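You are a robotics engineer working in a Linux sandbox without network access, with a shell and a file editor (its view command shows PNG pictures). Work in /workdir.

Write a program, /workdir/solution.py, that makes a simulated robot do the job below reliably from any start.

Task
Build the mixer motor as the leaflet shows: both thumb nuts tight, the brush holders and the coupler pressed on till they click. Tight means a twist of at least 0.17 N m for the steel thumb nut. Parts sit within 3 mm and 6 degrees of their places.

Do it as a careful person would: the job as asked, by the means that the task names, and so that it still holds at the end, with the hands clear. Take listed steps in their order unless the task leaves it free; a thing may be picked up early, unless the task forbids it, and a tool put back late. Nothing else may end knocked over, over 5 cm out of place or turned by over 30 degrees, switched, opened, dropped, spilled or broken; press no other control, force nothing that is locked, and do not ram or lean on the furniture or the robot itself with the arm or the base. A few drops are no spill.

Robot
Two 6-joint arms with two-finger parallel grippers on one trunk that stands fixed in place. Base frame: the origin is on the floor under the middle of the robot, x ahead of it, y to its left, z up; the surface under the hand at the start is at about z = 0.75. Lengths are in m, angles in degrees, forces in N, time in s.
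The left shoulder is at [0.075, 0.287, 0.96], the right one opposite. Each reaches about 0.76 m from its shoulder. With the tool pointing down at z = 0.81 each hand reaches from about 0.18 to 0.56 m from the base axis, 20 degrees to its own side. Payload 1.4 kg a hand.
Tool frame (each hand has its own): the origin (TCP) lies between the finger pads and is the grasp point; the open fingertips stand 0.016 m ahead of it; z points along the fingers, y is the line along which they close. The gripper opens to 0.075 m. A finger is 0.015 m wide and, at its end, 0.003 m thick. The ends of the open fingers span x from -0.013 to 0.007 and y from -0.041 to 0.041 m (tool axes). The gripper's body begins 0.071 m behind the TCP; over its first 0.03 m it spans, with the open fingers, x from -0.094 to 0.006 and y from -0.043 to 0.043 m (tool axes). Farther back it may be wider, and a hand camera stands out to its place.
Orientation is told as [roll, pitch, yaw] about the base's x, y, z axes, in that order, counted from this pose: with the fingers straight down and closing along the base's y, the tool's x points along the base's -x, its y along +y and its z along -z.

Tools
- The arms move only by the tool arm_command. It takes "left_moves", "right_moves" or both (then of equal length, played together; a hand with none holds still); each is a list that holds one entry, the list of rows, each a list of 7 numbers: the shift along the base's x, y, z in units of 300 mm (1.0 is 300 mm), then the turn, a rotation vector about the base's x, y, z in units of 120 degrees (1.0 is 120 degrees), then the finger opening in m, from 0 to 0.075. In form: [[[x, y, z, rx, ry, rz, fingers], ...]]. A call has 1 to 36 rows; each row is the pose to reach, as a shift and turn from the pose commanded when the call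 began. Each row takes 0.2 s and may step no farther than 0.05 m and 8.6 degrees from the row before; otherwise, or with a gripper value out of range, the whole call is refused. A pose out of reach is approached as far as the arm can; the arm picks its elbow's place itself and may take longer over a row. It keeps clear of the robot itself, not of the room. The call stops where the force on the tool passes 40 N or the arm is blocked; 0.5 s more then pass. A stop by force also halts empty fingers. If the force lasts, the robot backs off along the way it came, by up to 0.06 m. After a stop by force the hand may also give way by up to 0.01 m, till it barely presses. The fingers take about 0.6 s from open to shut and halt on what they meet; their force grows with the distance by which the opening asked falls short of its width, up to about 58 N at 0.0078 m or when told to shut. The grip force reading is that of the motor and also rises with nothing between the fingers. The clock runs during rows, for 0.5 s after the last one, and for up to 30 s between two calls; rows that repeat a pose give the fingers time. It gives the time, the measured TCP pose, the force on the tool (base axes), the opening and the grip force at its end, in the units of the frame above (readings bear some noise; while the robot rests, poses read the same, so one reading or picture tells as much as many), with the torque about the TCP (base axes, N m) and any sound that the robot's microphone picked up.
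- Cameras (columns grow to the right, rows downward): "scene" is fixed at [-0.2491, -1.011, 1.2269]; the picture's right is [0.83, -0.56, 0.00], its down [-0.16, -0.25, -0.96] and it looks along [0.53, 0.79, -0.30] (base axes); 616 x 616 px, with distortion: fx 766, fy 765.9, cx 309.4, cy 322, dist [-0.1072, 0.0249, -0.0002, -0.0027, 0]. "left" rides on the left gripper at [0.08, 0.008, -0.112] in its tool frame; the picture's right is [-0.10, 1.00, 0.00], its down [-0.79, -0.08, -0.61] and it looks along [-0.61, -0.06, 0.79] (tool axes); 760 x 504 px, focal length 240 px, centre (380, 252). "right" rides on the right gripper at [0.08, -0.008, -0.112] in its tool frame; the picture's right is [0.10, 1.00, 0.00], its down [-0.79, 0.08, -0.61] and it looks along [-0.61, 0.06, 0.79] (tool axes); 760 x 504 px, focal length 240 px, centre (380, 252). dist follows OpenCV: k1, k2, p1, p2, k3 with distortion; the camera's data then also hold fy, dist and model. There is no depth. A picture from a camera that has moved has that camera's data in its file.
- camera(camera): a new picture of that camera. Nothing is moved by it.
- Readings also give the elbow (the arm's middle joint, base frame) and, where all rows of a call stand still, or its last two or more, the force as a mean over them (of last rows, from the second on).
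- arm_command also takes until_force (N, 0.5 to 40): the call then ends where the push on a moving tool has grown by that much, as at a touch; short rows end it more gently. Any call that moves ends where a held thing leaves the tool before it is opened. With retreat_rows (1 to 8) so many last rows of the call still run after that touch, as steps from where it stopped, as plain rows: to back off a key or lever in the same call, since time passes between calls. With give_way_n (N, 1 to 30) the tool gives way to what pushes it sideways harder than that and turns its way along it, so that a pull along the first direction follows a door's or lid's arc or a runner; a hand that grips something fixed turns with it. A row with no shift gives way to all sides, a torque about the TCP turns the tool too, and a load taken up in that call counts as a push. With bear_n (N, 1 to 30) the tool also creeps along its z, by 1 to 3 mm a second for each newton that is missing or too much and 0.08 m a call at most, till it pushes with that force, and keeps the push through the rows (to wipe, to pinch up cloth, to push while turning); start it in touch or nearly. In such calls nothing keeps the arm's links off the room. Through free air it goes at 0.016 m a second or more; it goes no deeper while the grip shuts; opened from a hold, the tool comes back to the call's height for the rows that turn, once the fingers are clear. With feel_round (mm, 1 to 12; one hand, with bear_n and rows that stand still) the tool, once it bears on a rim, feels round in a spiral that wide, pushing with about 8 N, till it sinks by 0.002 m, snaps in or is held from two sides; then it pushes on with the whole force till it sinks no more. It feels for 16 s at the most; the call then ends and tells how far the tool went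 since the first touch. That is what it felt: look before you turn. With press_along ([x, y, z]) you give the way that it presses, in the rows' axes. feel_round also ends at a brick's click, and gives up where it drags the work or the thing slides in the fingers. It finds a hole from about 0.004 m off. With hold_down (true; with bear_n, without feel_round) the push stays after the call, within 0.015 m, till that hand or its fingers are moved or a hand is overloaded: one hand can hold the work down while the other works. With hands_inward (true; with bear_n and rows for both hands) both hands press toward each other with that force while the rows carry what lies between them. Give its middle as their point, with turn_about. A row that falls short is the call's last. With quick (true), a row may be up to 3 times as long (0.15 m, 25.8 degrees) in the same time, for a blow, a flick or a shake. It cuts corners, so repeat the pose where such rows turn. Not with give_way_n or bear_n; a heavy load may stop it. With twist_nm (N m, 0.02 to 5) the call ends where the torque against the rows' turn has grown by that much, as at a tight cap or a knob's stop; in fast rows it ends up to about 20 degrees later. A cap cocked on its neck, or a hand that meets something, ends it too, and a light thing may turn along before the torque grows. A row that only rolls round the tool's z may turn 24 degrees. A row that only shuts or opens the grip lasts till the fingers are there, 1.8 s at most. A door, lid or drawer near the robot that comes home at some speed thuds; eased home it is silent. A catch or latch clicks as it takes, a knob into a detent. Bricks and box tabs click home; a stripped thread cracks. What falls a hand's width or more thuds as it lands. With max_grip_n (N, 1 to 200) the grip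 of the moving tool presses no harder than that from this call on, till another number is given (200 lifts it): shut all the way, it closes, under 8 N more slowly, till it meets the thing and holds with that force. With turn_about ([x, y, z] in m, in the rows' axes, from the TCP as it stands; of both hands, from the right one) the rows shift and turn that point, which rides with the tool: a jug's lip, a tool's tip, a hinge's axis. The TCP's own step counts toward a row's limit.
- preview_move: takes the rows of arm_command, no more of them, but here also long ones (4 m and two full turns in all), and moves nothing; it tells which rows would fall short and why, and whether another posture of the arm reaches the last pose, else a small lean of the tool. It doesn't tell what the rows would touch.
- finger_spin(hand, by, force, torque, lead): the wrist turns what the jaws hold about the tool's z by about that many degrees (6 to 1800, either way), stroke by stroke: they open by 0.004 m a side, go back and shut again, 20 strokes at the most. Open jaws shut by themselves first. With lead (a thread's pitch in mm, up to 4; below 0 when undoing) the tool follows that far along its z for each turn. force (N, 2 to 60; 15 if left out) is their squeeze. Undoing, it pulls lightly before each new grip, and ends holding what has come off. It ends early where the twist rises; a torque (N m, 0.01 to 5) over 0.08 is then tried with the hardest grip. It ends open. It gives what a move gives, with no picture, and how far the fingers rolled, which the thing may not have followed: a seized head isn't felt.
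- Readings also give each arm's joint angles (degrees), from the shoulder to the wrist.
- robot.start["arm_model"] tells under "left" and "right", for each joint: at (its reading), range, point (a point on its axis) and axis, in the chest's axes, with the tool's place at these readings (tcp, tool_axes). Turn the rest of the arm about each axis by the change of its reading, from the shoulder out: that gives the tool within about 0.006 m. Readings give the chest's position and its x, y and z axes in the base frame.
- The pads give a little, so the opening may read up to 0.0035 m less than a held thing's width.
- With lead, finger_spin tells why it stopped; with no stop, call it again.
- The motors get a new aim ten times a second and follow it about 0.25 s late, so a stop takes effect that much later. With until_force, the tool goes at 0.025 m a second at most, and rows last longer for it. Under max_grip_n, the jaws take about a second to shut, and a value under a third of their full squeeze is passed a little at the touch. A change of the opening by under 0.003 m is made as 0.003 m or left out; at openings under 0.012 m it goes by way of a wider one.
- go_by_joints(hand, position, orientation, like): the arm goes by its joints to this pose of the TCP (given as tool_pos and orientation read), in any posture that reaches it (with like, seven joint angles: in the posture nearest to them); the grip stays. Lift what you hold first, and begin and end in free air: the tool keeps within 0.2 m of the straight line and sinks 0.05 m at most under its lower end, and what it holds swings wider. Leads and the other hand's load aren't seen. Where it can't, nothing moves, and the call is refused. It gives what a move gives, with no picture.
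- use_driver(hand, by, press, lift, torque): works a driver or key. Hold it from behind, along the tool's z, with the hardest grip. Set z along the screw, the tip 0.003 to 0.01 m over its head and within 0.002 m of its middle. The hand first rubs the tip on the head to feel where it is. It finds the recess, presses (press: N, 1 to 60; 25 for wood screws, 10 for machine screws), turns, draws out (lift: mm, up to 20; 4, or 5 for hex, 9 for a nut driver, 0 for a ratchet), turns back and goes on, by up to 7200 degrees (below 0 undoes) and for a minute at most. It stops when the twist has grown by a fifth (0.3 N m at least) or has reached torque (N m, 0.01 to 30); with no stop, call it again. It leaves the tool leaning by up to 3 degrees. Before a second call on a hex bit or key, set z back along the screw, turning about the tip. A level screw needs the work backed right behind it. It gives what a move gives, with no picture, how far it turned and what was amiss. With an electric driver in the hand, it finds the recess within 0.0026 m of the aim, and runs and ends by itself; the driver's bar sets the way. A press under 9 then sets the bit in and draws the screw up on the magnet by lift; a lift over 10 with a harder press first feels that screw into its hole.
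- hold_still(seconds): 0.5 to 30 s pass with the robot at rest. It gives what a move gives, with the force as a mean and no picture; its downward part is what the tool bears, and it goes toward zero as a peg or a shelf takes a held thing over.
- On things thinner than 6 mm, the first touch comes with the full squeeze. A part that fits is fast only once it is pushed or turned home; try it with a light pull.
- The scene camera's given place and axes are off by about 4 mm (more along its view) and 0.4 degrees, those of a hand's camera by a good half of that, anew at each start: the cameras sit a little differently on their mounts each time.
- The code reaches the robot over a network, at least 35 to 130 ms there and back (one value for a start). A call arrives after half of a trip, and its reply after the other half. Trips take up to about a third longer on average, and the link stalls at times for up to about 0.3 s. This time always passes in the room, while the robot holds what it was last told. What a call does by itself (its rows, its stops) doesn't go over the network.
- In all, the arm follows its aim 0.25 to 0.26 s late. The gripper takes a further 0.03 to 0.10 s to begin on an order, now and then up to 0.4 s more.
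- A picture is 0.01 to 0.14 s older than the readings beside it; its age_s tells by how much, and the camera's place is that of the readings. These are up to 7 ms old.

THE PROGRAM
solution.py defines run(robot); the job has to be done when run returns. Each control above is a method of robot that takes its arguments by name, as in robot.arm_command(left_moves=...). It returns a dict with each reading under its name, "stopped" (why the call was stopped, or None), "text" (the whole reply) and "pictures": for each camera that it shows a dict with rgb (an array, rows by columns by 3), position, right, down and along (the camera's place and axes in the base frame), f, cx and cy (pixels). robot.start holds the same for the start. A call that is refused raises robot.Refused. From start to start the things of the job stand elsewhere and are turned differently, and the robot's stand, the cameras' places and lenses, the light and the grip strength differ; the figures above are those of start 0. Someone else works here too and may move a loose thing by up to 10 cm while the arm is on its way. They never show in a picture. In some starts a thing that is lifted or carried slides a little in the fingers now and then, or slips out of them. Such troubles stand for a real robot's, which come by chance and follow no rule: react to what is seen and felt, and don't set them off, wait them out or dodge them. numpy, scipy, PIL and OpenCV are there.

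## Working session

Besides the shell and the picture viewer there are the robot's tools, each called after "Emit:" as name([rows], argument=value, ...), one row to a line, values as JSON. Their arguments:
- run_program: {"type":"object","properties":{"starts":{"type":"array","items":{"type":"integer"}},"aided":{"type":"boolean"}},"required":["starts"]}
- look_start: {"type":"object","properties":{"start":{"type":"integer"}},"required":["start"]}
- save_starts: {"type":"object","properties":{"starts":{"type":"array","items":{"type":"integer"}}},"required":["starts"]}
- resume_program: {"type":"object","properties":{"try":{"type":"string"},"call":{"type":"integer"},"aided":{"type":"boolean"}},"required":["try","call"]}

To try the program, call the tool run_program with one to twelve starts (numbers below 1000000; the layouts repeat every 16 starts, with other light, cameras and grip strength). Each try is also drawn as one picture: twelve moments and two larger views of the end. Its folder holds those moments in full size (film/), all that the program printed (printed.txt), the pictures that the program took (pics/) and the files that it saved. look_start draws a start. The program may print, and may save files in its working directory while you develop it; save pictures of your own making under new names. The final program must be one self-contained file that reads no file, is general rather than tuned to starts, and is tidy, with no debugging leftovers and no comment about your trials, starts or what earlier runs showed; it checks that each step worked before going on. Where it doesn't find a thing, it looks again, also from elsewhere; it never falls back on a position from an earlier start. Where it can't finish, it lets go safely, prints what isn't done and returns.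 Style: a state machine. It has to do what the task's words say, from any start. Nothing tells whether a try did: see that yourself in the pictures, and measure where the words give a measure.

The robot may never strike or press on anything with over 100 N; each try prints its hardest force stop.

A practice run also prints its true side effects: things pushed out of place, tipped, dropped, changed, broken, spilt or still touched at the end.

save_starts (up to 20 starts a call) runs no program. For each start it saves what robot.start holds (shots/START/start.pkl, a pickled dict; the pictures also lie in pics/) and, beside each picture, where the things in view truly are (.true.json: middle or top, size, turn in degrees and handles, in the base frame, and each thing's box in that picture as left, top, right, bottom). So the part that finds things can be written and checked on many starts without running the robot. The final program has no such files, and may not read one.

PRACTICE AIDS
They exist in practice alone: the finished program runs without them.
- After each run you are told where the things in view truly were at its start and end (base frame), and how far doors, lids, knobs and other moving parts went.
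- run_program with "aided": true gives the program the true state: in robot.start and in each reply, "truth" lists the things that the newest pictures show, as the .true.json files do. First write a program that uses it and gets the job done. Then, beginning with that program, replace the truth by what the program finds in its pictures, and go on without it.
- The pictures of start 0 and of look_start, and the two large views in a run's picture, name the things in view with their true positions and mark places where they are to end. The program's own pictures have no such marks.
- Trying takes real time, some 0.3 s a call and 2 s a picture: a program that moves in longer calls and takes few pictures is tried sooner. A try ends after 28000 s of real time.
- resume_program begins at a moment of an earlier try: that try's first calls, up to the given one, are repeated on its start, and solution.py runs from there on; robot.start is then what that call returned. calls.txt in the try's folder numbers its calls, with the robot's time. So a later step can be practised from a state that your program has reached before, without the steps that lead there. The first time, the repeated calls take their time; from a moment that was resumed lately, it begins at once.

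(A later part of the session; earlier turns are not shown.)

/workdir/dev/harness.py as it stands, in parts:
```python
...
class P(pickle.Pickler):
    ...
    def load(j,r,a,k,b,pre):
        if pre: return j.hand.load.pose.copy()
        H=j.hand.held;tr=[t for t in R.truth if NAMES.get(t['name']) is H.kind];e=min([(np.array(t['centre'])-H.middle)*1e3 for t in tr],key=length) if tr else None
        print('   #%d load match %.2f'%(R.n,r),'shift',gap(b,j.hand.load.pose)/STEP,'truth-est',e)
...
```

```bash
cd /workdir; sed -n 1,290p src/l_*.py
```

```text
# ---------------------------------------------------------------- the leaflet's steps

@dataclass(eq=False)
class Step:
    kind: Kind
    seat: tuple             # where the part's origin belongs, in mm in the frame's axes
    gates: tuple            # its heights where it has to find a hole or a pin
    release: float = 0      # how far over the seat it may be let go

    @property
    def bottom(self):
        return self.seat[2] + self.release

    @property
    def top(self):
        """A height at which the part passes over the motor."""
        return max(self.gates[0], STUD_TOP) + 15

    def pose(self, height=None):
        x, y, z = self.seat
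        return pose(position=np.array([x, y, z if height is None else height]) * MM)


SHAFT_TOP = 141
STAGES = [
    [Step(BEARING, (0, 0, 19), (24,), release=2)],
    [Step(HOLDER, (0, side * SOCKET_Y, 21), (30,)) for side in (1, -1)],
    [Step(BRASS, (side * STUD_X, 0, 14), (STUD_TOP,)) for side in (1, -1)],
    [Step(STATOR, (0, 0, 45.7), (STUD_TOP - 6.3,))],
    [Step(ARMATURE, (0, 0, 18), (80, 44, 29))],
    [Step(BLUE, (side * STUD_X, 0, 72), (STUD_TOP,)) for side in (1, -1)],
    [Step(BRIDGE, (0, 0, 92), (SHAFT_TOP, STUD_TOP))],
    [Step(NUT, (side * STUD_X, 0, 99.6), (STUD_TOP,), release=3.4) for side in (1, -1)],
    [Step(BEARING, (0, 0, 100), (SHAFT_TOP, 105), release=2)],
    [Step(FAN, (0, 0, 110), (SHAFT_TOP,))],
    [Step(COUPLER, (0, 0, 129), (SHAFT_TOP,))],
]


def round_stud(seat, yaws, grasp):
    return seat @ pose(about("z", yaws)) @ grasp.tool


def longest_stroke(hand, seat, grasp, cloud):
    """The angles of the longest clockwise turn that the hand has room for round a nut's seat."""
    yaws = -np.arange(0, 720, 6.0)
    tools = round_stud(seat, yaws, grasp)
    free = joint_room(hand, joints_for(hand, tools)) > 9
    if free.any():
        free[free] = bulk_at(35).clearance(tools[free], cloud[cloud[:, 2] > BENCH + STUD_TOP * MM]) > 3 * MM
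    return max((part[1:] for part in np.split(yaws, np.flatnonzero(~free))), key=len)


def seat_of(step, world, cloud):
    part = Thing(step.kind, world.motor.pose @ step.pose(step.bottom))
    seat = Placement(part, (step.top - step.bottom) * MM, RELEASE_GAP, 0.5 * MM, cloud)
    if step.kind is NUT:
        for (i, hand), (j, grasp) in product(enumerate(SIDES), enumerate(seat.grasps)):
            stroke = longest_stroke(hand, world.motor.pose @ step.pose(), grasp, cloud) if abs(grasp.pitch) <= 32 else []
            seat.costs[i, :, j] += 200 / len(stroke) + (grasp.pitch / 6) ** 2 if len(stroke) > 6 else np.inf
    return seat


def plan_step(steps, world):
    """The cheapest next carry toward one of the steps, and that step if the carry completes it."""
    moves = []
    for thing in (thing for thing in world.things if thing.kind is steps[0].kind):
        cloud = world.cloud(thing)
        seats = {seat_of(step, world, cloud): step for step in steps}
        move = plan_move(on_bench(thing, cloud, 3 * MM), list(seats), lambda: stops_for(thing, world))
        if move:
            moves.append((move, seats.get(move.target)))
    return min(moves, key=lambda pair: pair[0].cost, default=(None, None))


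def plan_room(thing, world):
    """A carry that takes a neighbour away from the thing or from the motor."""
    crowded_spots = np.array([thing.middle[:2], world.motor.middle[:2]])
    reserved = np.vstack([ring(radius, 12, spot) for spot in crowded_spots for radius in (0.03, 0.07)])
    distances = {other: (length(crowded_spots - other.middle[:2]) - [0, 0.04]).min() for other in world.things if other is not thing}
    for other in sorted(distances, key=distances.get):
        move = distances[other] < 0.1 and other.kind is not BOARD and plan_aside(other, world, [reserved])
        if move:
            return move
    return None


# ---------------------------------------------------------------- places to look from

# x, y (to the hand's own side), yaw, pitch and lean of the tool for a look round the whole bench
SURVEY = [(0.30, 0.34, 0, 0, 0), (0.45, 0.36, 0, 25, 0), (0.42, 0.44, -75, 5, 0), (0.36, 0.26, 0, 5, 25),
          (0.43, 0.26, -85, 0, 0), (0.45, 0.20, 0, 25, 0), (0.41, 0.08, -95, 5, 10), (0.43, 0.03, -10, 25, 0),
          (0.30, 0.08, -20, 0, 0), (0.38, 0.13, 55, 5, -10), (0.43, 0.30, 75, 0, -10), (0.36, 0.30, 10, 10, -25)]
# outward and sideways shift, yaw and pitch of the tool for a look round one place
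CLOSE_UP = [(-0.09, 0, 0, 0), (-0.02, 0.09, -50, 0), (0.04, 0.04, 30, 15), (0.04, -0.04, -30, 15), (-0.02, -0.09, 50, 0)]


def survey_pose(hand, x, y, yaw, pitch, lean, height):
    side = SIDES[hand]
    return pose(tool_axes(side * yaw, pitch, side * lean), [x, side * y, height])


def parking(hand):
    return survey_pose(hand, 0.24, 0.45, 30, 0, 0, 1.0)


def close_ups(place, height):
    """The nearer hand, and tool poses that show the place from several sides."""
    hand = min(SIDES, key=lambda name: length(place - arm_root(name)))
    bearing = angle(*(place - arm_root(hand))[1::-1])
    for out, aside, yaw, pitch in CLOSE_UP:
        T = pose(tool_axes(bearing + yaw, pitch), np.append(place[:2], height) + about("z", bearing) @ [out, aside, 0])
        yield hand, chain(hand, raised(hand, joints_for(hand, T), height))[0]


# ---------------------------------------------------------------- the job

AS_SEEN = np.array([20, 20, 1.5, 0.25, 0.25, 20])       # as ON_BENCH, with the camera's error
IN_HAND = np.array([0.6, 0.4, 0.6, 0.3, 1.0, 0.3])      # how far a held part may have shifted, in the tool's axes
ON_MOTOR = np.array([0.7, 0.7, 3, 1.5, 1.5, 3])
SLIDES = steps_grid(either_way(7.5, 1.5), [0], either_way(10.5, 1.5), [0], either_way(24, 4), [0])
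SEEK_RADII = (2.0, 2.5, 3.0, 3.5, 2.5, 4.0, 3.0, 4.5)   # mm, one for each try at a hole
TIGHT = 0.31            # N m as read, well over 0.17 N m and the wrist's own friction
PATIENCE = 8            # setbacks in a row before giving up


class State(Enum):
    SURVEY = auto()
    PLAN = auto()
    FIND = auto()
    HAUL = auto()
    PICK = auto()
    SET_DOWN = auto()
    FIT = auto()
    TIGHTEN = auto()
    CHECK = auto()
    RECOVER = auto()
    FINISH = auto()
    END = auto()


class Job:
    """The state machine: each state is a method that returns the next state."""

    def __init__(self, robot):
        self.robot = robot
        self.calibrations = {name: Calibration(name) for name in SIDES}
        self.hands = {name: Hand(robot, name, self.calibrations) for name in SIDES}
        self.hand = None        # the one that is not parked
        self.world = self.hauling = self.move = self.step = self.spin = None
        self.doubt = None       # a place where things may not be as they are thought to be
        self.stages = [list(stage) for stage in STAGES]
        self.setbacks = self.carries = self.hauls = 0
        self.state = State.SURVEY

    def advance(self):
        try:
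            self.state = getattr(self, self.state.name.lower())()
        except (Setback, self.robot.Refused) as trouble:
            print(f"Setback in {self.state.name}: {trouble}")
            self.setbacks += 1
            self.state = State.RECOVER if self.setbacks <= PATIENCE else State.FINISH

    # ------------------------------------------------------------ getting about

    def travel(self, goal):
        hand = self.hand
        bulk = Bulk(max(hand.width, hand.opening), hand.load)
        tools = route(hand.name, hand.tool, goal, self.world.cloud(), bulk)
        hand.follow(list(hand.calibration.joints_for(tools)))

    def use(self, name):
        if self.hand is not None and self.hand.name != name:
            self.travel(parking(self.hand.name))
        self.hand = self.hands[name]
        return self.hand

    def back_off(self):
        """Straight up, till the hand and its load are over what stands around."""
        hand = self.hand
        cloud = np.vstack([thing.skin for thing in self.world.everything()])
        top = cloud[length(cloud[:, :2] - hand.tool[:2, 3]) < 0.07, 2].max(initial=BENCH + 0.03) - BENCH
        rise = top + 0.015 - Bulk(hand.width, hand.load).height(hand.tool)
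        if rise > 0:
            hand.send(straight(hand.command, hand.aim(shifted(hand.tool, rise * UP)), 0.012))

    # ------------------------------------------------------------ looking

    def look_round(self, viewpoints):
        views = []
        for name, T in viewpoints:
            if bulk_at(75).clearance(T[None], self.world.cloud())[0] > 0.015:
                self.use(name)
                self.travel(T)
                views.append(self.hand.look())
        return views

    def see_load(self, view):
        """Corrects how the part sits in the fingers, also after it has slid."""
        hand, others = self.hand, self.world.everything()
        if not hand.grips:
            raise Setback(f"the {hand.load.kind.name} has left the fingers")
        held = Thing(hand.load.kind, view.tool @ hand.load.pose)
        seen = sightings(held, [view], others)
        match = refine(held, seen, IN_HAND, axes=view.tool[:3, :3])
        if seen:
            slid = Thing(held.kind, best_of(view.tool @ nudged(np.eye(4), SLIDES) @ hand.load.pose, seen))
            slid_match = refine(slid, sightings(slid, [view], others), IN_HAND, axes=view.tool[:3, :3])
            if slid_match > match + 0.12:
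                held, match = slid, slid_match
        hand.load.pose = inverse(view.tool) @ held.pose
        return match

    def see_motor(self, view):
        motor, before = self.world.motor, self.world.motor.pose
        others = self.world.things + ([self.hand.held] if self.hand.load else [])
        for reach in (4, 16):
            motor.pose = before
            relocate(motor, [view], others, reach)
            match = refine(motor, sightings(motor, [view], others), AS_SEEN, (2, 1.5, 1.5), motor.settled)
            if match > FOUND:
                return match
        motor.pose, self.doubt = before, before[:3, 3]
        raise Setback("the motor is not where it was")

    def see_work(self):
        view = self.hand.look()
        self.see_load(view)
        self.see_motor(view)

    # ------------------------------------------------------------ finding and planning

    def survey(self):
        for hand in self.hands.values():
            if hand.read[2, 3] < 0.95:
                hand.glide(shifted(hand.tool, (0.96 - hand.read[2, 3]) * UP), 0.03)
            hand.opening = 0.03
            hand.follow([joints_for(hand.name, parking(hand.name))])
        views = []
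        for name, hand in self.hands.items():
            for place in SURVEY:
                hand.follow([joints_for(name, survey_pose(name, *place, 0.93 + 0.005 * self.setbacks))], 0.045)
                views.append(hand.look())
            hand.follow([joints_for(name, parking(name))])
        spots, equations = calibrate_by_spots(views, self.calibrations)
        things = search([kind for kind in KINDS for _ in range(kind.count)], views, [])
        if not any(thing.kind is FRAME for thing in things):
            raise Setback("the frame is not in sight")
        calibrate_by_things(views, self.calibrations, things, equations)
        self.world = World(things, spots)
        return State.FIND if self.world.missing() else State.PLAN

    def find(self):
        world, height = self.world, 0.9 + 0.005 * self.setbacks
        if self.doubt is not None:
            views = self.look_round(close_ups(self.doubt, height))
            if views:
                world.update(views, bounds(self.doubt[None], 0.15))
            self.doubt = None
        if set(world.missing()) - {BOARD}:
            views = self.look_round((name, survey_pose(name, *place, height + 0.02)) for name in SIDES for place in SURVEY)
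            world.update(views, WORK_AREA)
        return State.PLAN

    def plan(self):
        self.stages = [stage for stage in self.stages if stage]
        if not self.stages:
            return State.FINISH
        world, steps = self.world, self.stages[0]
        parts = [thing for thing in world.things if thing.kind is steps[0].kind]
        if not parts:
            raise Setback(f"no {steps[0].kind.name} is in sight")
        self.carries += 1
        if self.carries > 2 * PATIENCE:
            return State.FINISH
        self.hauling = plan_haul(world) if not world.fitted and self.hauls < 3 else None
        if self.hauling and not self.hauling.first:
            return State.HAUL
        self.move, self.step = (self.hauling.first, None) if self.hauling else plan_step(steps, world)
        if not self.move and world.drop_guard(parts[0]):
            return State.PLAN
        self.move = self.move or plan_room(parts[0], world)
        if not self.move:
            self.doubt = parts[0].middle
            raise Setback(f"no grasp brings the {steps[0].kind.name} to its place")
        return State.PICK

    # ------------------------------------------------------------ work on the bench
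```

```bash
cd /workdir; sed -n 290,530p src/l_*.py
```

```text
    # ------------------------------------------------------------ work on the bench

    def haul(self):
        hauling, motor, hand = self.hauling, self.world.motor, self.use(self.hauling.hand)
        on_frame, width = inverse(motor.pose) @ hauling.tool, PINCHES[FRAME][0].width * MM
        self.hauls += 1
        self.travel(chain(hand.name, raised(hand.name, joints_for(hand.name, hauling.tool), BENCH + 0.135))[0])
        self.see_motor(hand.look())
        hand.set_fingers(width + 2 * RELEASE_GAP)
        self.travel(shifted(motor.pose @ on_frame, 0.025 * UP))
        self.see_motor(hand.look())
        hand.arrive(shifted(motor.pose @ on_frame, 0.012 * UP), 1.5 * MM)
        hand.arrive(motor.pose @ on_frame)
        try:
            hand.grip(width)
            goal = shifted(motor.pose @ on_frame, hauling.shift)
            hand.work_to(shifted(goal, 0.012 * unit(hauling.shift)), pace=6 * MM)
            hand.work_to(hand.tool, pace=6 * MM)
            motor.pose = hand.tool @ inverse(on_frame)
            motor.pose = motor.settled
        finally:
            hand.set_fingers(width + 2 * RELEASE_GAP)
        hand.glide(shifted(hand.tool, 0.03 * UP))
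        self.see_motor(hand.look())
        self.back_off()
        return State.PLAN

    def pick(self):
        move, hand, thing = self.move, self.use(self.move.hand), self.move.source.thing
        tool = move.source.tool_for(move.choice, hand.tool)
        on_thing, others = inverse(thing.pose) @ tool, self.world.everything(thing)
        self.doubt = thing.middle
        self.travel(shifted(tool, move.source.rise * UP))
        if relocate(thing, [hand.look()], others, 8) < FOUND:
            raise Setback(f"the {thing.kind.name} is not where it was")
        hand.opening = min(move.grasp.width + 2 * PICK_GAP, WIDEST)
        tool = thing.pose @ on_thing
        hand.arrive(shifted(tool, (move.source.rise - 0.008) * UP), 2 * MM, 2)
        hand.glide(shifted(tool, 0.004 * UP), 0.01)
        hand.arrive(tool)
        try:
            hand.grip(move.grasp.width)
        except Setback:
            hand.set_fingers(move.grasp.width + 2 * PICK_GAP)
            raise
        view = hand.look()
        relocate(thing, [view], others, 3)
        self.world.things.remove(thing)
        self.doubt = None
        hand.load = Thing(thing.kind, inverse(view.tool) @ thing.pose @ on_thing @ inverse(move.grasp.tool))
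        hand.glide(shifted(tool, move.source.rise * UP))
        return State.FIT if self.step else State.SET_DOWN

    def target_pose(self):
        move = self.move
        return move.target.tool_for(move.choice, self.hand.tool) @ inverse(move.grasp.tool)

    def set_down(self):
        hand, target, place = self.hand, self.move.target, self.target_pose()
        self.travel(shifted(place @ inverse(hand.load.pose), target.rise * UP))
        self.see_load(hand.look())
        tool = place @ inverse(hand.load.pose)
        for height in (target.rise - 0.012, 0.012, 0.004, 0.0, -0.0015):
            hand.glide(shifted(tool, height * UP))
        hand.load = None
        hand.set_fingers(self.move.grasp.width + 2 * PICK_GAP)
        thing = Thing(target.thing.kind, target.thing.settled, target.thing.rest)
        self.doubt = thing.middle
        hand.glide(shifted(tool, target.rise * UP))
        if relocate(thing, [hand.look()], self.world.everything(), 8) < FOUND:
            raise Setback(f"the {thing.kind.name} is not where it was put")
        self.world.things.append(thing)
        self.doubt = None
        return State.PLAN

    # ------------------------------------------------------------ work on the motor

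    def tool_at(self, height):
        """The tool's pose with the held part at this height over its seat's place."""
        return self.world.motor.pose @ self.step.pose(height) @ self.spin @ inverse(self.hand.load.pose)

    def height(self):
        return (inverse(self.world.motor.pose) @ self.hand.held.pose)[2, 3] / MM

    def off_axis(self):
        """The shift that would bring the held part over its seat."""
        return gap(self.hand.tool, self.tool_at(self.height()))[:3] * [1, 1, 0]

    def fit(self):
        hand, step = self.hand, self.step
        self.spin = pose((inverse(self.world.motor.pose) @ self.target_pose())[:3, :3])
        if step.kind is NUT:
            self.spin = pose(about("z", self.stroke()[0]))
        self.travel(self.tool_at(step.top))
        self.see_work()
        for gate in step.gates:
            self.pass_gate(gate)
        if step.kind is NUT:
            return State.TIGHTEN
        if self.height() > step.bottom + 1 and step.kind not in (HOLDER, COUPLER):
            hand.work_to(self.tool_at(step.bottom - 2), pace=5 * MM, linger=1)
            self.see_work()
        return State.CHECK

    def pass_gate(self, gate):
        """Lowers the part in small circles till it finds its way; each try allows for the drift of the last."""
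        hand, step, drift, clicks = self.hand, self.step, np.zeros(3), self.hand.clicks
        for attempt, radius in enumerate(SEEK_RADII):
            if gate == step.gates[0] and not attempt:
                hand.arrive(self.tool_at(gate + 7), 1.5 * MM)
            else:
                hand.work_to(self.tool_at(gate + 5), pace=5 * MM)
            self.see_work()
            hand.work_to(shifted(self.tool_at(max(gate - 8, step.bottom - 4)), drift), radius * MM, linger=5)
            self.see_work()
            miss = self.off_axis()
            if step.kind in (HOLDER, COUPLER):
                passed = hand.clicks > clicks or length(miss) < 1.6 * MM and self.press()
            elif step.kind is NUT:
                passed = length(miss) < 1.6 * MM and self.height() < gate - 1
            else:
                passed = self.height() < max(gate - 4, step.bottom + 1)
            if passed:
                return
            drift = np.clip(drift + 0.7 * miss, -5 * MM, 5 * MM)
        raise Setback(f"the {step.kind.name} does not go in")

    def press(self):
        """Pushes ever harder on the held part. Tells whether it went home."""
        hand, seat, clicks = self.hand, self.step.seat[2], self.hand.clicks
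        hand.work_to(self.tool_at(seat - 6), 2 * MM, 2 * MM, 2)
        for depth in range(14, 70, 9):
            if hand.clicks > clicks or hand.force[2] > 30:
                break
            hand.work_to(self.tool_at(seat - depth), pace=3 * MM)
        hand.work_to(self.tool_at(self.height() - 4), pace=6 * MM)
        self.see_work()
        return hand.clicks > clicks or self.height() < seat + 1

    def stroke(self):
        seat = self.world.motor.pose @ self.step.pose()
        return longest_stroke(self.hand.name, seat, self.move.grasp, self.world.cloud())

    def tighten(self):
        """Spins the nut down stroke by stroke; once the twist has risen, goes on in steps and reads it."""
        hand, yaws, width = self.hand, self.stroke(), self.move.grasp.width
        lift, rise, snug = hand.lag[2], (self.height() - self.step.seat[2]) * MM, False
        tools = round_stud(self.world.motor.pose @ self.step.pose(), yaws, self.move.grasp)
        press = 4 * MM * (yaws[1:] > yaws[-3])

        def wind(poses, rises, **options):
            return hand.send(shifted(hand.as_read(poses), np.multiply.outer(rises, UP)), **options)

        for _ in np.arange(0, 4000, yaws[0] - yaws[-1]):
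            if snug:
                twists = [0]
                for tool in tools[1:12]:
                    wind(np.array([tool] * 4), lift)
                    twists.append(hand.twist)
                    if np.mean(twists[-2:]) > TIGHT:
                        return State.CHECK
                if np.mean(twists[-4:]) > 0.85 * TIGHT:       # the pads slip on the nut
                    return State.CHECK
                snug = np.mean(twists[-4:]) > 0.5 * TIGHT
            else:
                snug = not wind(tools[1:], rise + lift - press, twist_nm=0.2)
            rise = 0
            hand.set_fingers(width + 2 * RELEASE_GAP)
            reached = np.argmin(length(gap(hand.tool, tools)[:, 3:]))
            wind(tools[reached::-1], lift)
            lift += 0.5 * gap(hand.tool, tools[0])[2]
            hand.grip(width)
        raise Setback("the nut does not tighten")

    def check(self):
        hand, step, world = self.hand, self.step, self.world
        hand.load = None
        hand.set_fingers(self.move.grasp.width + 2 * RELEASE_GAP)
        hand.glide(shifted(hand.tool, min(self.move.target.rise, 0.05) * UP))
        view = hand.look()
        self.see_motor(view)
        self.see_fitted(view)
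        world.add_fitted(Thing(step.kind, step.pose()))
        self.stages[0].remove(step)
        self.setbacks = self.carries = 0
        return State.PLAN

    def see_fitted(self, view):
        """How well the part shows on its way to the seat, and how high over the seat (mm)."""
        step, others = self.step, self.world.everything()
        seat = self.world.motor.pose @ step.pose() @ self.spin
        rises = np.arange(-1, step.gates[0] - step.seat[2] + 2)
        part = Thing(step.kind, seat)
        seen = sightings(part, [view], others)
        if not seen:
            return 0, 0
        part.pose = best_of(shifted(seat, rises[:, None] * MM * UP), seen)
        match = refine(part, sightings(part, [view], others), ON_MOTOR)
        return match, gap(seat, part.pose)[2] / MM

    # ------------------------------------------------------------ after a setback, and at the end

    def recover(self):
        if self.world is None:
            return State.SURVEY
        hand = self.hand
        if hand is None:
            return State.FIND
        if hand.load and not hand.grips:
            self.doubt, hand.load = hand.held.middle, None
        self.back_off()
        if not hand.load:
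            return State.FIND
        return State.FIT if self.step else State.SET_DOWN

    def finish(self):
        try:
            if self.hand:
                self.back_off()
                self.travel(parking(self.hand.name))
        except (Setback, self.robot.Refused) as trouble:
            print(f"The hand could not be parked: {trouble}")
        left = [step.kind.name for stage in self.stages for step in stage]
        print("Not done: " + ", ".join(left) if left else "The motor is built.")
        return State.END


def run(robot):
    job = Job(robot)
    while job.state is not State.END:
        job.advance()
```

```bash
cd /workdir; cat dev/harness.py dev/cfg.py dev/off.py dev/t6.py dev/sum.py dev/build.py dev/ed.py
```

```text
# dev harness: logs, checkpoints, truth comparison. solution.py stub: from harness import run
import sys,os,time,re,glob,traceback,io; sys.path.insert(0,'/workdir/dev')
os.environ['OMP_NUM_THREADS']='1';os.environ['OPENBLAS_NUM_THREADS']='1'
import lib,build,pickle; build.load(globals())
np.set_printoptions(suppress=True,precision=2,linewidth=200);cv2.setNumThreads(1)
NAMES={'motor frame':FRAME,'ball bearing':BEARING,'long brass pillar':BRASS,'short blue pillar':BLUE,'stator':STATOR,'armature':ARMATURE,'bearing bridge':BRIDGE,'cooling fan':FAN,'brush holder':HOLDER,'steel thumb nut':NUT,'black coupler':COUPLER,'peg board':BOARD}
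STD=('left_','right_','chest','t:')
class Proxy:
    def __init__(s,robot): s.r=robot;s.start=robot.start;s.Refused=robot.Refused;s.n=0;s.truth={};s.t=0;s.job=None;s.last=None;s.log=[]
    def __getattr__(s,name):
        def call(**k):
            r=getattr(s.r,name)(**k);s.n+=1;s.last=r;s.t=r.get('t',s.t)
            if r.get('truth'): s.truth=r['truth']
            extra=[l for l in r['text'].split('\n') if l.strip() and not l.startswith(STD)]
            if name!='camera' and (r.get('stopped') or name!='arm_command' or any('joints allow' not in l for l in extra)): print('   #%d'%s.n,name,{a:b for a,b in k.items() if 'moves' not in a},r.get('stopped'),[l[:400] for l in extra if 'joints allow' not in l])
            return r
        return call
def ident(o):
    if isinstance(o,Proxy): return 'robot'
    if isinstance(o,Kind) and o in KINDS: return 'K%d'%KINDS.index(o)
    if isinstance(o,Step):
        for i,st in enumerate(STAGES):
            if o in st: return 'S%d,%d'%(i,st.index(o))
class P(pickle.Pickler):
    def persistent_id(s,o): return ident(o)
def load_job(f,robot):
    class U(pickle.Unpickler):
        def persistent_load(s,i): return robot if i=='robot' else KINDS[int(i[1:])] if i[0]=='K' else STAGES[int(i[1:].split(',')[0])][int(i.split(',')[1])]
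        def find_class(s,m,n): return globals()[n] if m in('harness','__main__','off') else super().find_class(m,n)
    return U(open(f,'rb')).load()
def truth_in_frame(R,kinds=None):
    f=[t for t in R.truth if t['name']=='motor frame']
    if not f: return 'no frame in view'
    f=f[0];F=pose(about('z',f['yaw']),[*f['centre'][:2],.75]);out=[]
    for t in R.truth:
        p=carry(inverse(F),np.array(t['centre']))*1e3
        if t is not f and abs(p[0])<62 and abs(p[1])<45 and (kinds is None or NAMES.get(t['name']) in kinds): out.append('%s (%.1f %.1f z0 %.1f) t%s y%d'%(t['name'].split()[-1],p[0],p[1],p[2]-t['size'][2]*500,t['tilt'],wrap(t['yaw']-f['yaw'])))
    return 'frame %s %s t%s: '%(f['centre'][:2],f['yaw'],f['tilt'])+'; '.join(out)
def wrapm(cls,name,after):
    f=getattr(cls,name)
    def g(self,*a,**k):
        b=after(self,None,a,k,None,True);r=f(self,*a,**k);after(self,r,a,k,b,False);return r
    setattr(cls,name,g)
def install(R):
    def send(h,r,a,k,b,pre):
        if pre: return (h.command.copy(),h.read.copy())
        R.log.append(dict(n=R.n,t=R.t,hand=h.name,c0=b[0],r0=b[1],rows=np.array(a[0][-3:]),c=h.command,r=h.read,F=h.force,w=h.width,load=h.load.kind.name if h.load else None,state=R.job.state.name))
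        if R.job.state.name=='TIGHTEN' and len(a[0])==4 and np.allclose(a[0][0],a[0][3]): print('   #%d twist %.2f lag %.1f'%(R.n,h.twist,np.degrees(gap(h.read,h.command)[5])))
    wrapm(Hand,'send',send)
    def feel(h,r,a,k,b,pre):
        if not pre: print('   #%d work'%R.n,a[1:],'at',(inverse(R.job.world.motor.pose)@h.held.pose)[:3,3]*1e3 if h.load else h.tool[2,3]*1e3-750,'miss',gap(h.tool,a[0])/STEP,'F',h.force)
    wrapm(Hand,'work_to',feel)
    def arr(h,r,a,k,b,pre):
        if not pre: print('   #%d arrive miss'%R.n,gap(h.tool,a[0])/STEP)
    wrapm(Hand,'arrive',arr)
    def fing(h,r,a,k,b,pre):
        if not pre and R.job.state.name!='TIGHTEN': print('   #%d fingers %.1f -> %.1f'%(R.n,a[0]*1e3,h.width*1e3),R.last[h.name+'_finger_force'])
    wrapm(Hand,'set_fingers',fing)
    def look(h,v,a,k,b,pre):
        if pre: return
        v.n=R.n;R.view=v;os.makedirs('v',exist_ok=True)
        pickle.dump(dict(png=cv2.imencode('.png',v.rgb)[1],f=v.focal,hand=v.hand,joints=v.joints,opening=v.opening,cal=h.calibration.values,truth=R.truth,state=R.job.state.name),open('v/%04d.pkl'%R.n,'wb'))
    wrapm(Hand,'look',look)
    def load(j,r,a,k,b,pre):
        if pre: return j.hand.load.pose.copy()
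        H=j.hand.held;tr=[t for t in R.truth if NAMES.get(t['name']) is H.kind];e=min([(np.array(t['centre'])-H.middle)*1e3 for t in tr],key=length) if tr else None
        print('   #%d load match %.2f'%(R.n,r),'shift',gap(b,j.hand.load.pose)/STEP,'truth-est',e)
    wrapm(Job,'see_load',load)
    def mot(j,r,a,k,b,pre):
        if pre: return j.world.motor.pose.copy()
        tr=[t for t in R.truth if t['name']=='motor frame'];print('   #%d motor match %.2f'%(R.n,r),'shift',gap(b,j.world.motor.pose)/STEP,'part at',j.hand.load and (inverse(j.world.motor.pose)@j.hand.held.pose)[:3,3]*1e3,j.hand.load and truth_in_frame(R,[j.hand.load.kind]).split(':')[-1])
    wrapm(Job,'see_motor',mot)
    def fitd(j,r,a,k,b,pre):
        if not pre: print('   #%d FITTED'%R.n,j.step.kind.name,np.array(r))
    wrapm(Job,'see_fitted',fitd)
    def upd(w,r,a,k,b,pre):
        if pre: return list(w.things)
        print('   #%d UPDATE lost'%R.n,[(t.kind.name,t.middle) for t in b if t not in w.things],'found',[(t.kind.name,t.middle,t.rest) for t in w.things if t not in b],'missing',[k.name for k in w.missing()])
        print('      truth',[(t['name'],t['centre'],t['tilt']) for t in R.truth if t['name'] in NAMES and t['centre'][2]<.83 and min(length(u.middle-t['centre']) for u in w.everything())>.005 and length((w.motor.middle-t['centre'])[:2])>.045])
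    wrapm(World,'update',upd)
def show(job,R,tag='',kinds=None,look=True):
    h=job.hand;F=h.force;txt=[l[:300] for l in h.text.split('\n') if l.strip() and not l.startswith(STD) and 'joints allow' not in l]
    if look: h.look()
    p=carry(inverse(job.world.motor.pose),h.held.pose[:3,3] if h.load else h.tool[:3,3])*1e3
    print('#%d %s'%(R.n,tag),'est',p,'cmd-read',gap(h.read,h.command)/STEP,'F',F,'w %.1f'%(h.width*1e3),truth_in_frame(R,kinds))
def run(robot):
    out=sys.stdout;sys.stdout=open('out.txt','w',buffering=1);R=Proxy(robot);cfg={}
    exec(open('/workdir/dev/cfg.py').read(),globals(),cfg);globals().update(cfg)
    start=int(os.getcwd().split('start')[-1].split('_')[0].split('/')[0]);job=None
    if robot.start.get('t',0)>0 or 't' not in robot.start:
        f=cfg['RESUME'];f=f[start] if isinstance(f,dict) else f;later=f[2:];f=glob.glob('/workdir/runs/%s_start%d/ck/%04d_*'%(f[0],start,f[1]));f=max(f,key=os.path.getmtime);job=load_job(f,R);R.n=int(os.path.basename(f).split('_')[0]);print('resumed',f)
        if later:
            R.n=later[0]
            for h in job.hands.values(): h.note(robot.start);h.forget_command()
    else: job=Job(R)
    R.job=job;install(R);os.makedirs('ck',exist_ok=True);t0=time.time()
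    try:
        while job.state is not State.END:
            st=job.state;m=job.move
            if m is not None:
                for p in (m.source,m.target): p.cloud=None
            with open('ck/%04d_%s.pkl'%(R.n,st.name),'wb') as f: P(f).dump(job)
            print('== #%d %s t=%.0f real=%.0f cpu=%.0f'%(R.n,st.name,R.t,time.time()-t0,time.process_time()),'%s %s pitch %d turn %d cost %.1f -> %s'%(m.source.thing.kind.name,m.hand,m.grasp.pitch,m.grasp.pinch.turn,m.cost,job.step.seat if job.step else (m.target.thing.middle,m.target.thing.rest)) if st is State.PICK else '')
            if cfg.get('hook') and cfg['hook'](job,R): break
            job.advance()
            if st.name in('CHECK','HAUL') and R.truth: print('   TRUTH',truth_in_frame(R,[job.step.kind] if job.step else []))
            if os.path.exists('/workdir/STOP') or os.path.exists('STOP'): break
    except Exception: traceback.print_exc(file=sys.stdout);print(traceback.format_exc()[-600:],file=out)
    pickle.dump(R.log,open('moves.pkl','wb'));print('end',job.state,'left',sum(map(len,job.stages)),'t',R.t,'calls',R.n,'real',round(time.time()-t0),file=out)
def hook(job,R): return R.t>1700
import sys,os,time; sys.path.insert(0,'/workdir/dev')
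os.environ['OMP_NUM_THREADS']='1';os.environ['OPENBLAS_NUM_THREADS']='1'
import lib,build,pickle; build.load(globals())
np.set_printoptions(suppress=True,precision=2,linewidth=200);cv2.setNumThreads(1)
NAMES={'motor frame':FRAME,'ball bearing':BEARING,'long brass pillar':BRASS,'short blue pillar':BLUE,'stator':STATOR,'armature':ARMATURE,'bearing bridge':BRIDGE,'cooling fan':FAN,'brush holder':HOLDER,'steel thumb nut':NUT,'black coupler':COUPLER,'peg board':BOARD}
def true_thing(t):
    k=NAMES[t['name']];R=about('z',t['yaw'])
    if k is HOLDER and t['tilt']>45: R=R@about('y',-90)
    T=pose(R,np.array(t['centre'])-R@k.middle);rest=(0,8 if T[2,3]>.755 else 0)
    if k is HOLDER and t['tilt']>45: T=T@pose(about('z',180));rest=k.rests[0]
    return Thing(k,T,rest)
def mkview(l,cal):
    h=l['cam'];T=pose(lib.rpy2R(l['read'][h+'_orientation']),l['read'][h+'_tool_pos']);v=View(l['pic'],cal[h],joints_for(h,T),l['read'][h+'_width']);v.tag=l['tag'];v.truth=l['truth'];return v
def survey(s,cached=True):
    dn=f'/workdir/runs/008_start{s}' if isinstance(s,int) else s;L=lib.load_log(dn);cal={h:Calibration(h) for h in SIDES}
    V=[mkview(l,cal) for l in L if l['tag']=='survey'];f=dn+'/cal.pkl'
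    if cached and os.path.exists(f):
        vals,cams,spots=pickle.load(open(f,'rb'));cal={h:Calibration(h,vals[h]) for h in SIDES}
        for v,c in zip(V,cams): v.camera=c;v.mount=cal[v.hand].mount
    else:
        spots,eq=calibrate_by_spots(V,cal);F=search([k for k in KINDS for i in range(k.count)],V,[]);calibrate_by_things(V,cal,F,eq);print('found',len(F));pickle.dump(({h:c.values for h,c in cal.items()},[v.camera for v in V],spots),open(f,'wb'))
    tr={(t['name'],tuple(t['centre'])):t for l in L for t in l['truth'] or [] if t['name'] in NAMES}
    return L,V,cal,spots,[true_thing(t) for t in tr.values()]
def draw(v,things,c,half=.04,n=300,others=()):
    p=dict(rgb=v.rgb,f=v.focal,cx=v.centre[0]+.5,cy=v.centre[1]+.5);c=np.asarray(c);im=lib.look_at(p,c,half,n,v.camera)
    z=unit(c-v.eye);ex=unit(np.cross(z,UP));ey=np.cross(z,ex)
    for t in things:
        X=carry(t.pose,t.kind.shape.outline(carry(inverse(t.pose),v.eye))[0]);X=X[~v.behind(X,[o for o in list(things)+list(others) if o is not t])];d=X-v.eye;d=d/(d@z)[:,None]*length(c-v.eye)
        for u in np.c_[d@ex,d@ey]/half*n/2+n/2: cv2.circle(im,tuple((u*16).astype(int)),12,(0,255,0),-1,16,4)
    return im
STARTS=(1,4,7,12,13,14,15)
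import glob
def ld(run,n,start=None):
    d=glob.glob('/workdir/runs/%s_start%s'%(run,'*' if start is None else start))[0];p=pickle.load(open(d+'/v/%04d.pkl'%n,'rb'))
    v=View(dict(rgb=cv2.imdecode(p['png'],1),f=p['f'],cx=380,cy=252),Calibration(p['hand'],p['cal']),p['joints'],p['opening']);v.truth=p['truth'];v.n=n;return v
def ldjob(run,n,start=None):
    d=glob.glob('/workdir/runs/%s_start%s'%(run,'*' if start is None else start))[0]
    f=max((f for f in glob.glob(d+'/ck/*') if int(os.path.basename(f)[:4])<=n),key=os.path.getmtime)
    class U(pickle.Unpickler):
        def persistent_load(s,i): return None if i=='robot' else KINDS[int(i[1:])] if i[0]=='K' else STAGES[int(i[1:].split(',')[0])][int(i.split(',')[1])]
        def find_class(s,m,n): return globals()[n] if m in('harness','__main__','off') else super().find_class(m,n)
    j=U(open(f,'rb')).load()
    return j
def save(f,ims,cols=3):
    ims=list(ims);ims+=[np.zeros_like(ims[0])]*(-len(ims)%cols)
    cv2.imwrite(f,np.vstack([np.hstack(ims[i:i+cols]) for i in range(0,len(ims),cols)]))
def topview(W,extra=(),S=1000):
    im=np.full((int(.75*S),int(1.3*S),3),255,np.uint8);px=lambda p:(int((.65-p[1])*S),int((.85-p[0])*S))
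    for x in np.arange(.1,.85,.1): cv2.line(im,px((x,-.65)),px((x,.65)),(225,225,225));cv2.putText(im,'%.1f'%x,px((x,.64)),0,.4,0)
    for y in np.arange(-.6,.65,.1): cv2.line(im,px((.1,y)),px((.85,y)),(225,225,225));cv2.putText(im,'%.1f'%y,px((.11,y)),0,.4,0)
    C=W.cloud()
    for p in C[np.argsort(C[:,2])]: cv2.circle(im,px(p),1,tuple(int(c) for c in cv2.applyColorMap(np.uint8([[np.clip((p[2]-.75)/.15*255,0,255)]]),cv2.COLORMAP_JET)[0,0]),-1)
    for t in W.things: cv2.putText(im,t.kind.name[:5],px(t.middle+[.015,-.012,0]),0,.4,0)
    for P in extra:
        for p in P: cv2.circle(im,px(p),2,(255,0,255),-1)
    return im
class Rb: start={f'{h}_{k}':v for h in SIDES for k,v in dict(orientation=[0,0,0],tool_pos=[.3,SIDES[h]*.3,1],width=.07,wrist_force=[0,0,0],torque=[0,0,0]).items()}
def world(l):
    things,spots=pickle.load(open('/workdir/dev/worlds.pkl','rb'))[l]
    return World([Thing(KINDS[k],T,r) for k,T,r in things],spots)
from off import *
Rb.Refused=KeyError
for s in map(int,sys.argv[1:]):
    j=Job(Rb);j.world=W=world(s);out=[];t0=time.time()
    while len(out)<45:
        try: st=j.plan()
        except Setback as e:
            out.append(j.stages[0][0].kind.name[:5]+' FAIL');step=j.stages[0].pop();W.add_fitted(Thing(step.kind,step.pose()));W.things.remove([t for t in W.things if t.kind is step.kind][0]);continue
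        if st is State.FINISH: break
        if st is State.PLAN: out.append('guard');continue
        if st is State.HAUL: W.motor.pose=shifted(W.motor.pose,j.hauling.shift);j.hauls+=1;out.append('HAUL');continue
        m=j.move;t=m.source.thing;out.append('%s %s%d %.0f%s'%(t.kind.name[:3],m.hand[0],m.grasp.pitch,m.cost,'' if j.step else '>'))
        W.things.remove(t)
        if j.step:
            if t.kind is NUT: j.hand=j.hands[m.hand];y=j.stroke();out[-1]+=' s%d'%(y[0]-y[-1])
            W.add_fitted(Thing(t.kind,j.step.pose()));j.stages[0].remove(j.step);j.carries=0
        else: u=m.target.thing;W.things.append(Thing(u.kind,u.settled,u.rest))
    print(s,'%.0fs'%(time.time()-t0),'|'.join(out),flush=True)
import sys,glob,re
for d in sorted(glob.glob('/workdir/runs/%s_start*'%sys.argv[1]),key=lambda d:int(d.split('start')[-1])):
    L=open(d+'/out.txt').read().split('\n');st=[l for l in L if l.startswith('==')];print('#####',d.split('/')[-1],st[-1][:50])
    cur=''
    for l in L:
        if l.startswith('=='):
            cur=l.split()[1]
            if ' PICK ' in l: part=' '.join(l.split()[6:])[:48]
        elif re.search(r'Setback|UPDATE|  truth \[|Traceback|Error|Not done|is built|could not',l): print('  ',cur,l[:330], '<'+part+'>' if 'Setback' in l and 'part' in dir() else '')
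        elif 'arm_command' in l and 'torque grew' not in l and not re.search(r'heard: (snap|click)',l): print('  ',l[:230])
import glob,sys
def source(): return ''.join(open(f).read() for f in sorted(glob.glob('/workdir/src/*.py')))
def load(ns):
    for f in sorted(glob.glob('/workdir/src/*.py')): exec(compile(open(f).read(),f,'exec'),ns)
if __name__=='__main__': open('/workdir/solution.py','w').write(source())
def sub(f,a,b):
    f='/workdir/'+f;s=open(f).read();assert s.count(a)==1,(f,a,s.count(a));open(f,'w').write(s.replace(a,b,1))
```

```bash
cd /workdir; ls runs | tail -12; cat > /tmp/a.py <<'E'
import sys; sys.path.insert(0,'/workdir/dev')
from off import *
L=pickle.load(open('/workdir/runs/026_start34/moves.pkl','rb'))
T=[l for l in L if l['state']=='TIGHTEN']
i0=L.index(T[0]) if False else [i for i,l in enumerate(L) if l['state']=='TIGHTEN'][0]
i1=[i for i,l in enumerate(L) if l['state']=='CHECK' and i>i0][0]
for l in L[i0-3:i0+6]+L[i1-22:i1+3]:
    print(l['n'],l['state'],'z %.1f'%(l['r'][2,3]*1e3-750),'lead',gap(l['r'],l['c'])/STEP,'F',l['F'],'w %.1f'%(l['w']*1e3))
E
python3 /tmp/a.py
```

```text
025_start27
026_start32
026_start33
026_start34
026_start35
026_start36
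026_start37
026_start38
026_start39
027_start1
027_start4
027_start7
370 FIT z 137.7 lead [ 0.19 -0.32 -1.69  0.11 -0.06  0.06] F [ 0.1  0.4 -0.8] w 23.6
371 FIT z 135.9 lead [ 0.37 -0.05 -0.81  0.2  -0.04  0.03] F [ 0.7 -1.2  0.3] w 23.6
373 FIT z 125.7 lead [-0.17 -0.25 -5.91  0.1   0.42  0.13] F [ 0.6 -1.   1.6] w 23.6
376 TIGHTEN z 125.0 lead [ 0.36  0.68  0.81  0.11 -0.3  -0.3 ] F [ 2.2 -1.7  0.4] w 23.5
377 TIGHTEN z 124.0 lead [ 0.36 -0.62  1.81 -0.08 -0.18 -0.19] F [ 0.7 -1.2  0.4] w 35.5
379 TIGHTEN z 121.2 lead [-0.41 -0.19 -0.7   0.07 -0.06  0.04] F [ 3.9 -3.5  0.3] w 35.5
380 TIGHTEN z 120.8 lead [-0.51  0.31 -0.3   0.26  0.    0.15] F [ 1.  -2.   0.8] w 23.8
382 TIGHTEN z 119.7 lead [ 0.56  0.58 -0.11  0.16 -0.39 -0.4 ] F [ 0.4 -0.8  1. ] w 23.8
383 TIGHTEN z 117.5 lead [ 1.46 -0.42  2.09  0.03 -0.35 -0.19] F [ 0.3 -0.7 -0.7] w 34.8
436 TIGHTEN z 119.4 lead [-0.44  0.78  2.59  0.09 -0.08 -0.41] F [ 4.7 -3.8  0. ] w 23.6
437 TIGHTEN z 118.6 lead [-0.14  0.48  3.39  0.2  -0.25 -0.61] F [-0.2 -0.5 -0.1] w 34.7
439 TIGHTEN z 120.3 lead [ 0.49 -1.49  2.5   0.07 -0.38 -0.06] F [-0.4  0.2  0.1] w 34.7
440 TIGHTEN z 120.4 lead [-0.11  0.61  2.4   0.51 -0.13  0.16] F [-0.2 -0.7  0.7] w 23.3
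442 TIGHTEN z 119.6 lead [ 0.36  0.88  2.75  0.37 -0.15 -0.23] F [ 5.2 -4.4  0.3] w 23.2
443 TIGHTEN z 119.0 lead [ 0.46  0.68  3.35  0.38 -0.37 -0.32] F [-1.   0.1  0.3] w 35.2
445 TIGHTEN z 120.9 lead [-0.21 -0.29  2.26 -0.09 -0.54  0.03] F [ 2.4 -2.8 -0.1] w 35.2
446 TIGHTEN z 120.7 lead [-0.01  0.51  2.46  0.26 -0.32 -0.05] F [ 1.7  0.3 -0.1] w 23.6
448 TIGHTEN z 119.4 lead [-0.14  0.38  3.04  0.25 -0.33 -1.61] F [ 0.4 -1.2 -0.5] w 23.6
449 TIGHTEN z 120.4 lead [ 0.76 -0.92  2.04 -0.06 -0.4  -0.58] F [-0.9 -0.4  0.3] w 34.7
451 TIGHTEN z 122.0 lead [ 0.79 -1.59  1.25  0.23 -0.54 -0.06] F [-4.   3.  -0.6] w 34.7
452 TIGHTEN z 122.3 lead [-0.11  0.71  0.95  0.48 -0.03  0.06] F [ 1.  -0.8 -0.3] w 23.5
453 TIGHTEN z 122.1 lead [0. 0. 0. 0. 0. 0.] F [0.9 0.4 1.1] w 23.2
454 TIGHTEN z 120.0 lead [ 1.   -0.9   2.1  -0.24 -0.35 -0.21] F [-2.   1.5 -1. ] w 35.2
455 TIGHTEN z 119.2 lead [ 0.49  0.61  3.57 -0.18 -0.25 -0.17] F [-3.4  2.8 -0.5] w 35.2
456 TIGHTEN z 119.7 lead [ 0.49  1.11  3.07 -0.03 -0.09 -0.16] F [-1.3  0.7 -0.5] w 23.6
457 TIGHTEN z 119.7 lead [ 0.51  1.65  4.08  0.11 -0.08 -1.55] F [ 2.6 -1.1  1.1] w 23.4
458 TIGHTEN z 119.7 lead [ 0.04  1.59  4.15  0.15 -0.12 -1.93] F [-0.6 -0.6 -0.9] w 23.2
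459 TIGHTEN z 119.9 lead [-0.24  1.64  4.02  0.17 -0.18 -2.52] F [-1.2 -0.1 -1.4] w 23.1
460 TIGHTEN z 119.7 lead [-0.4   1.71  4.28  0.3   0.02 -2.71] F [ 0.5 -2.8 -0.7] w 23.2
461 TIGHTEN z 119.8 lead [-0.26  1.88  4.24  0.3  -0.19 -3.1 ] F [-0.2 -0.8 -1.7] w 23.2
462 TIGHTEN z 119.8 lead [-0.22  2.16  4.28  0.43 -0.16 -3.68] F [-0.5 -0.4 -1.7] w 23.3
463 CHECK z 119.9 lead [-0.62  0.66  4.18  0.23 -0.12 -1.49] F [-0.2  0.  -0.9] w 35.2
464 CHECK z 139.5 lead [ 0.39  0.3   0.39  0.1  -0.03 -0.1 ] F [ 4.8 -4.   0.1] w 35.3
466 PICK z 53.1 lead [ 0.26  0.52 -3.88 -0.    0.21 -0.28] F [ 1.4 -0.7 -0.1] w 35.3
```

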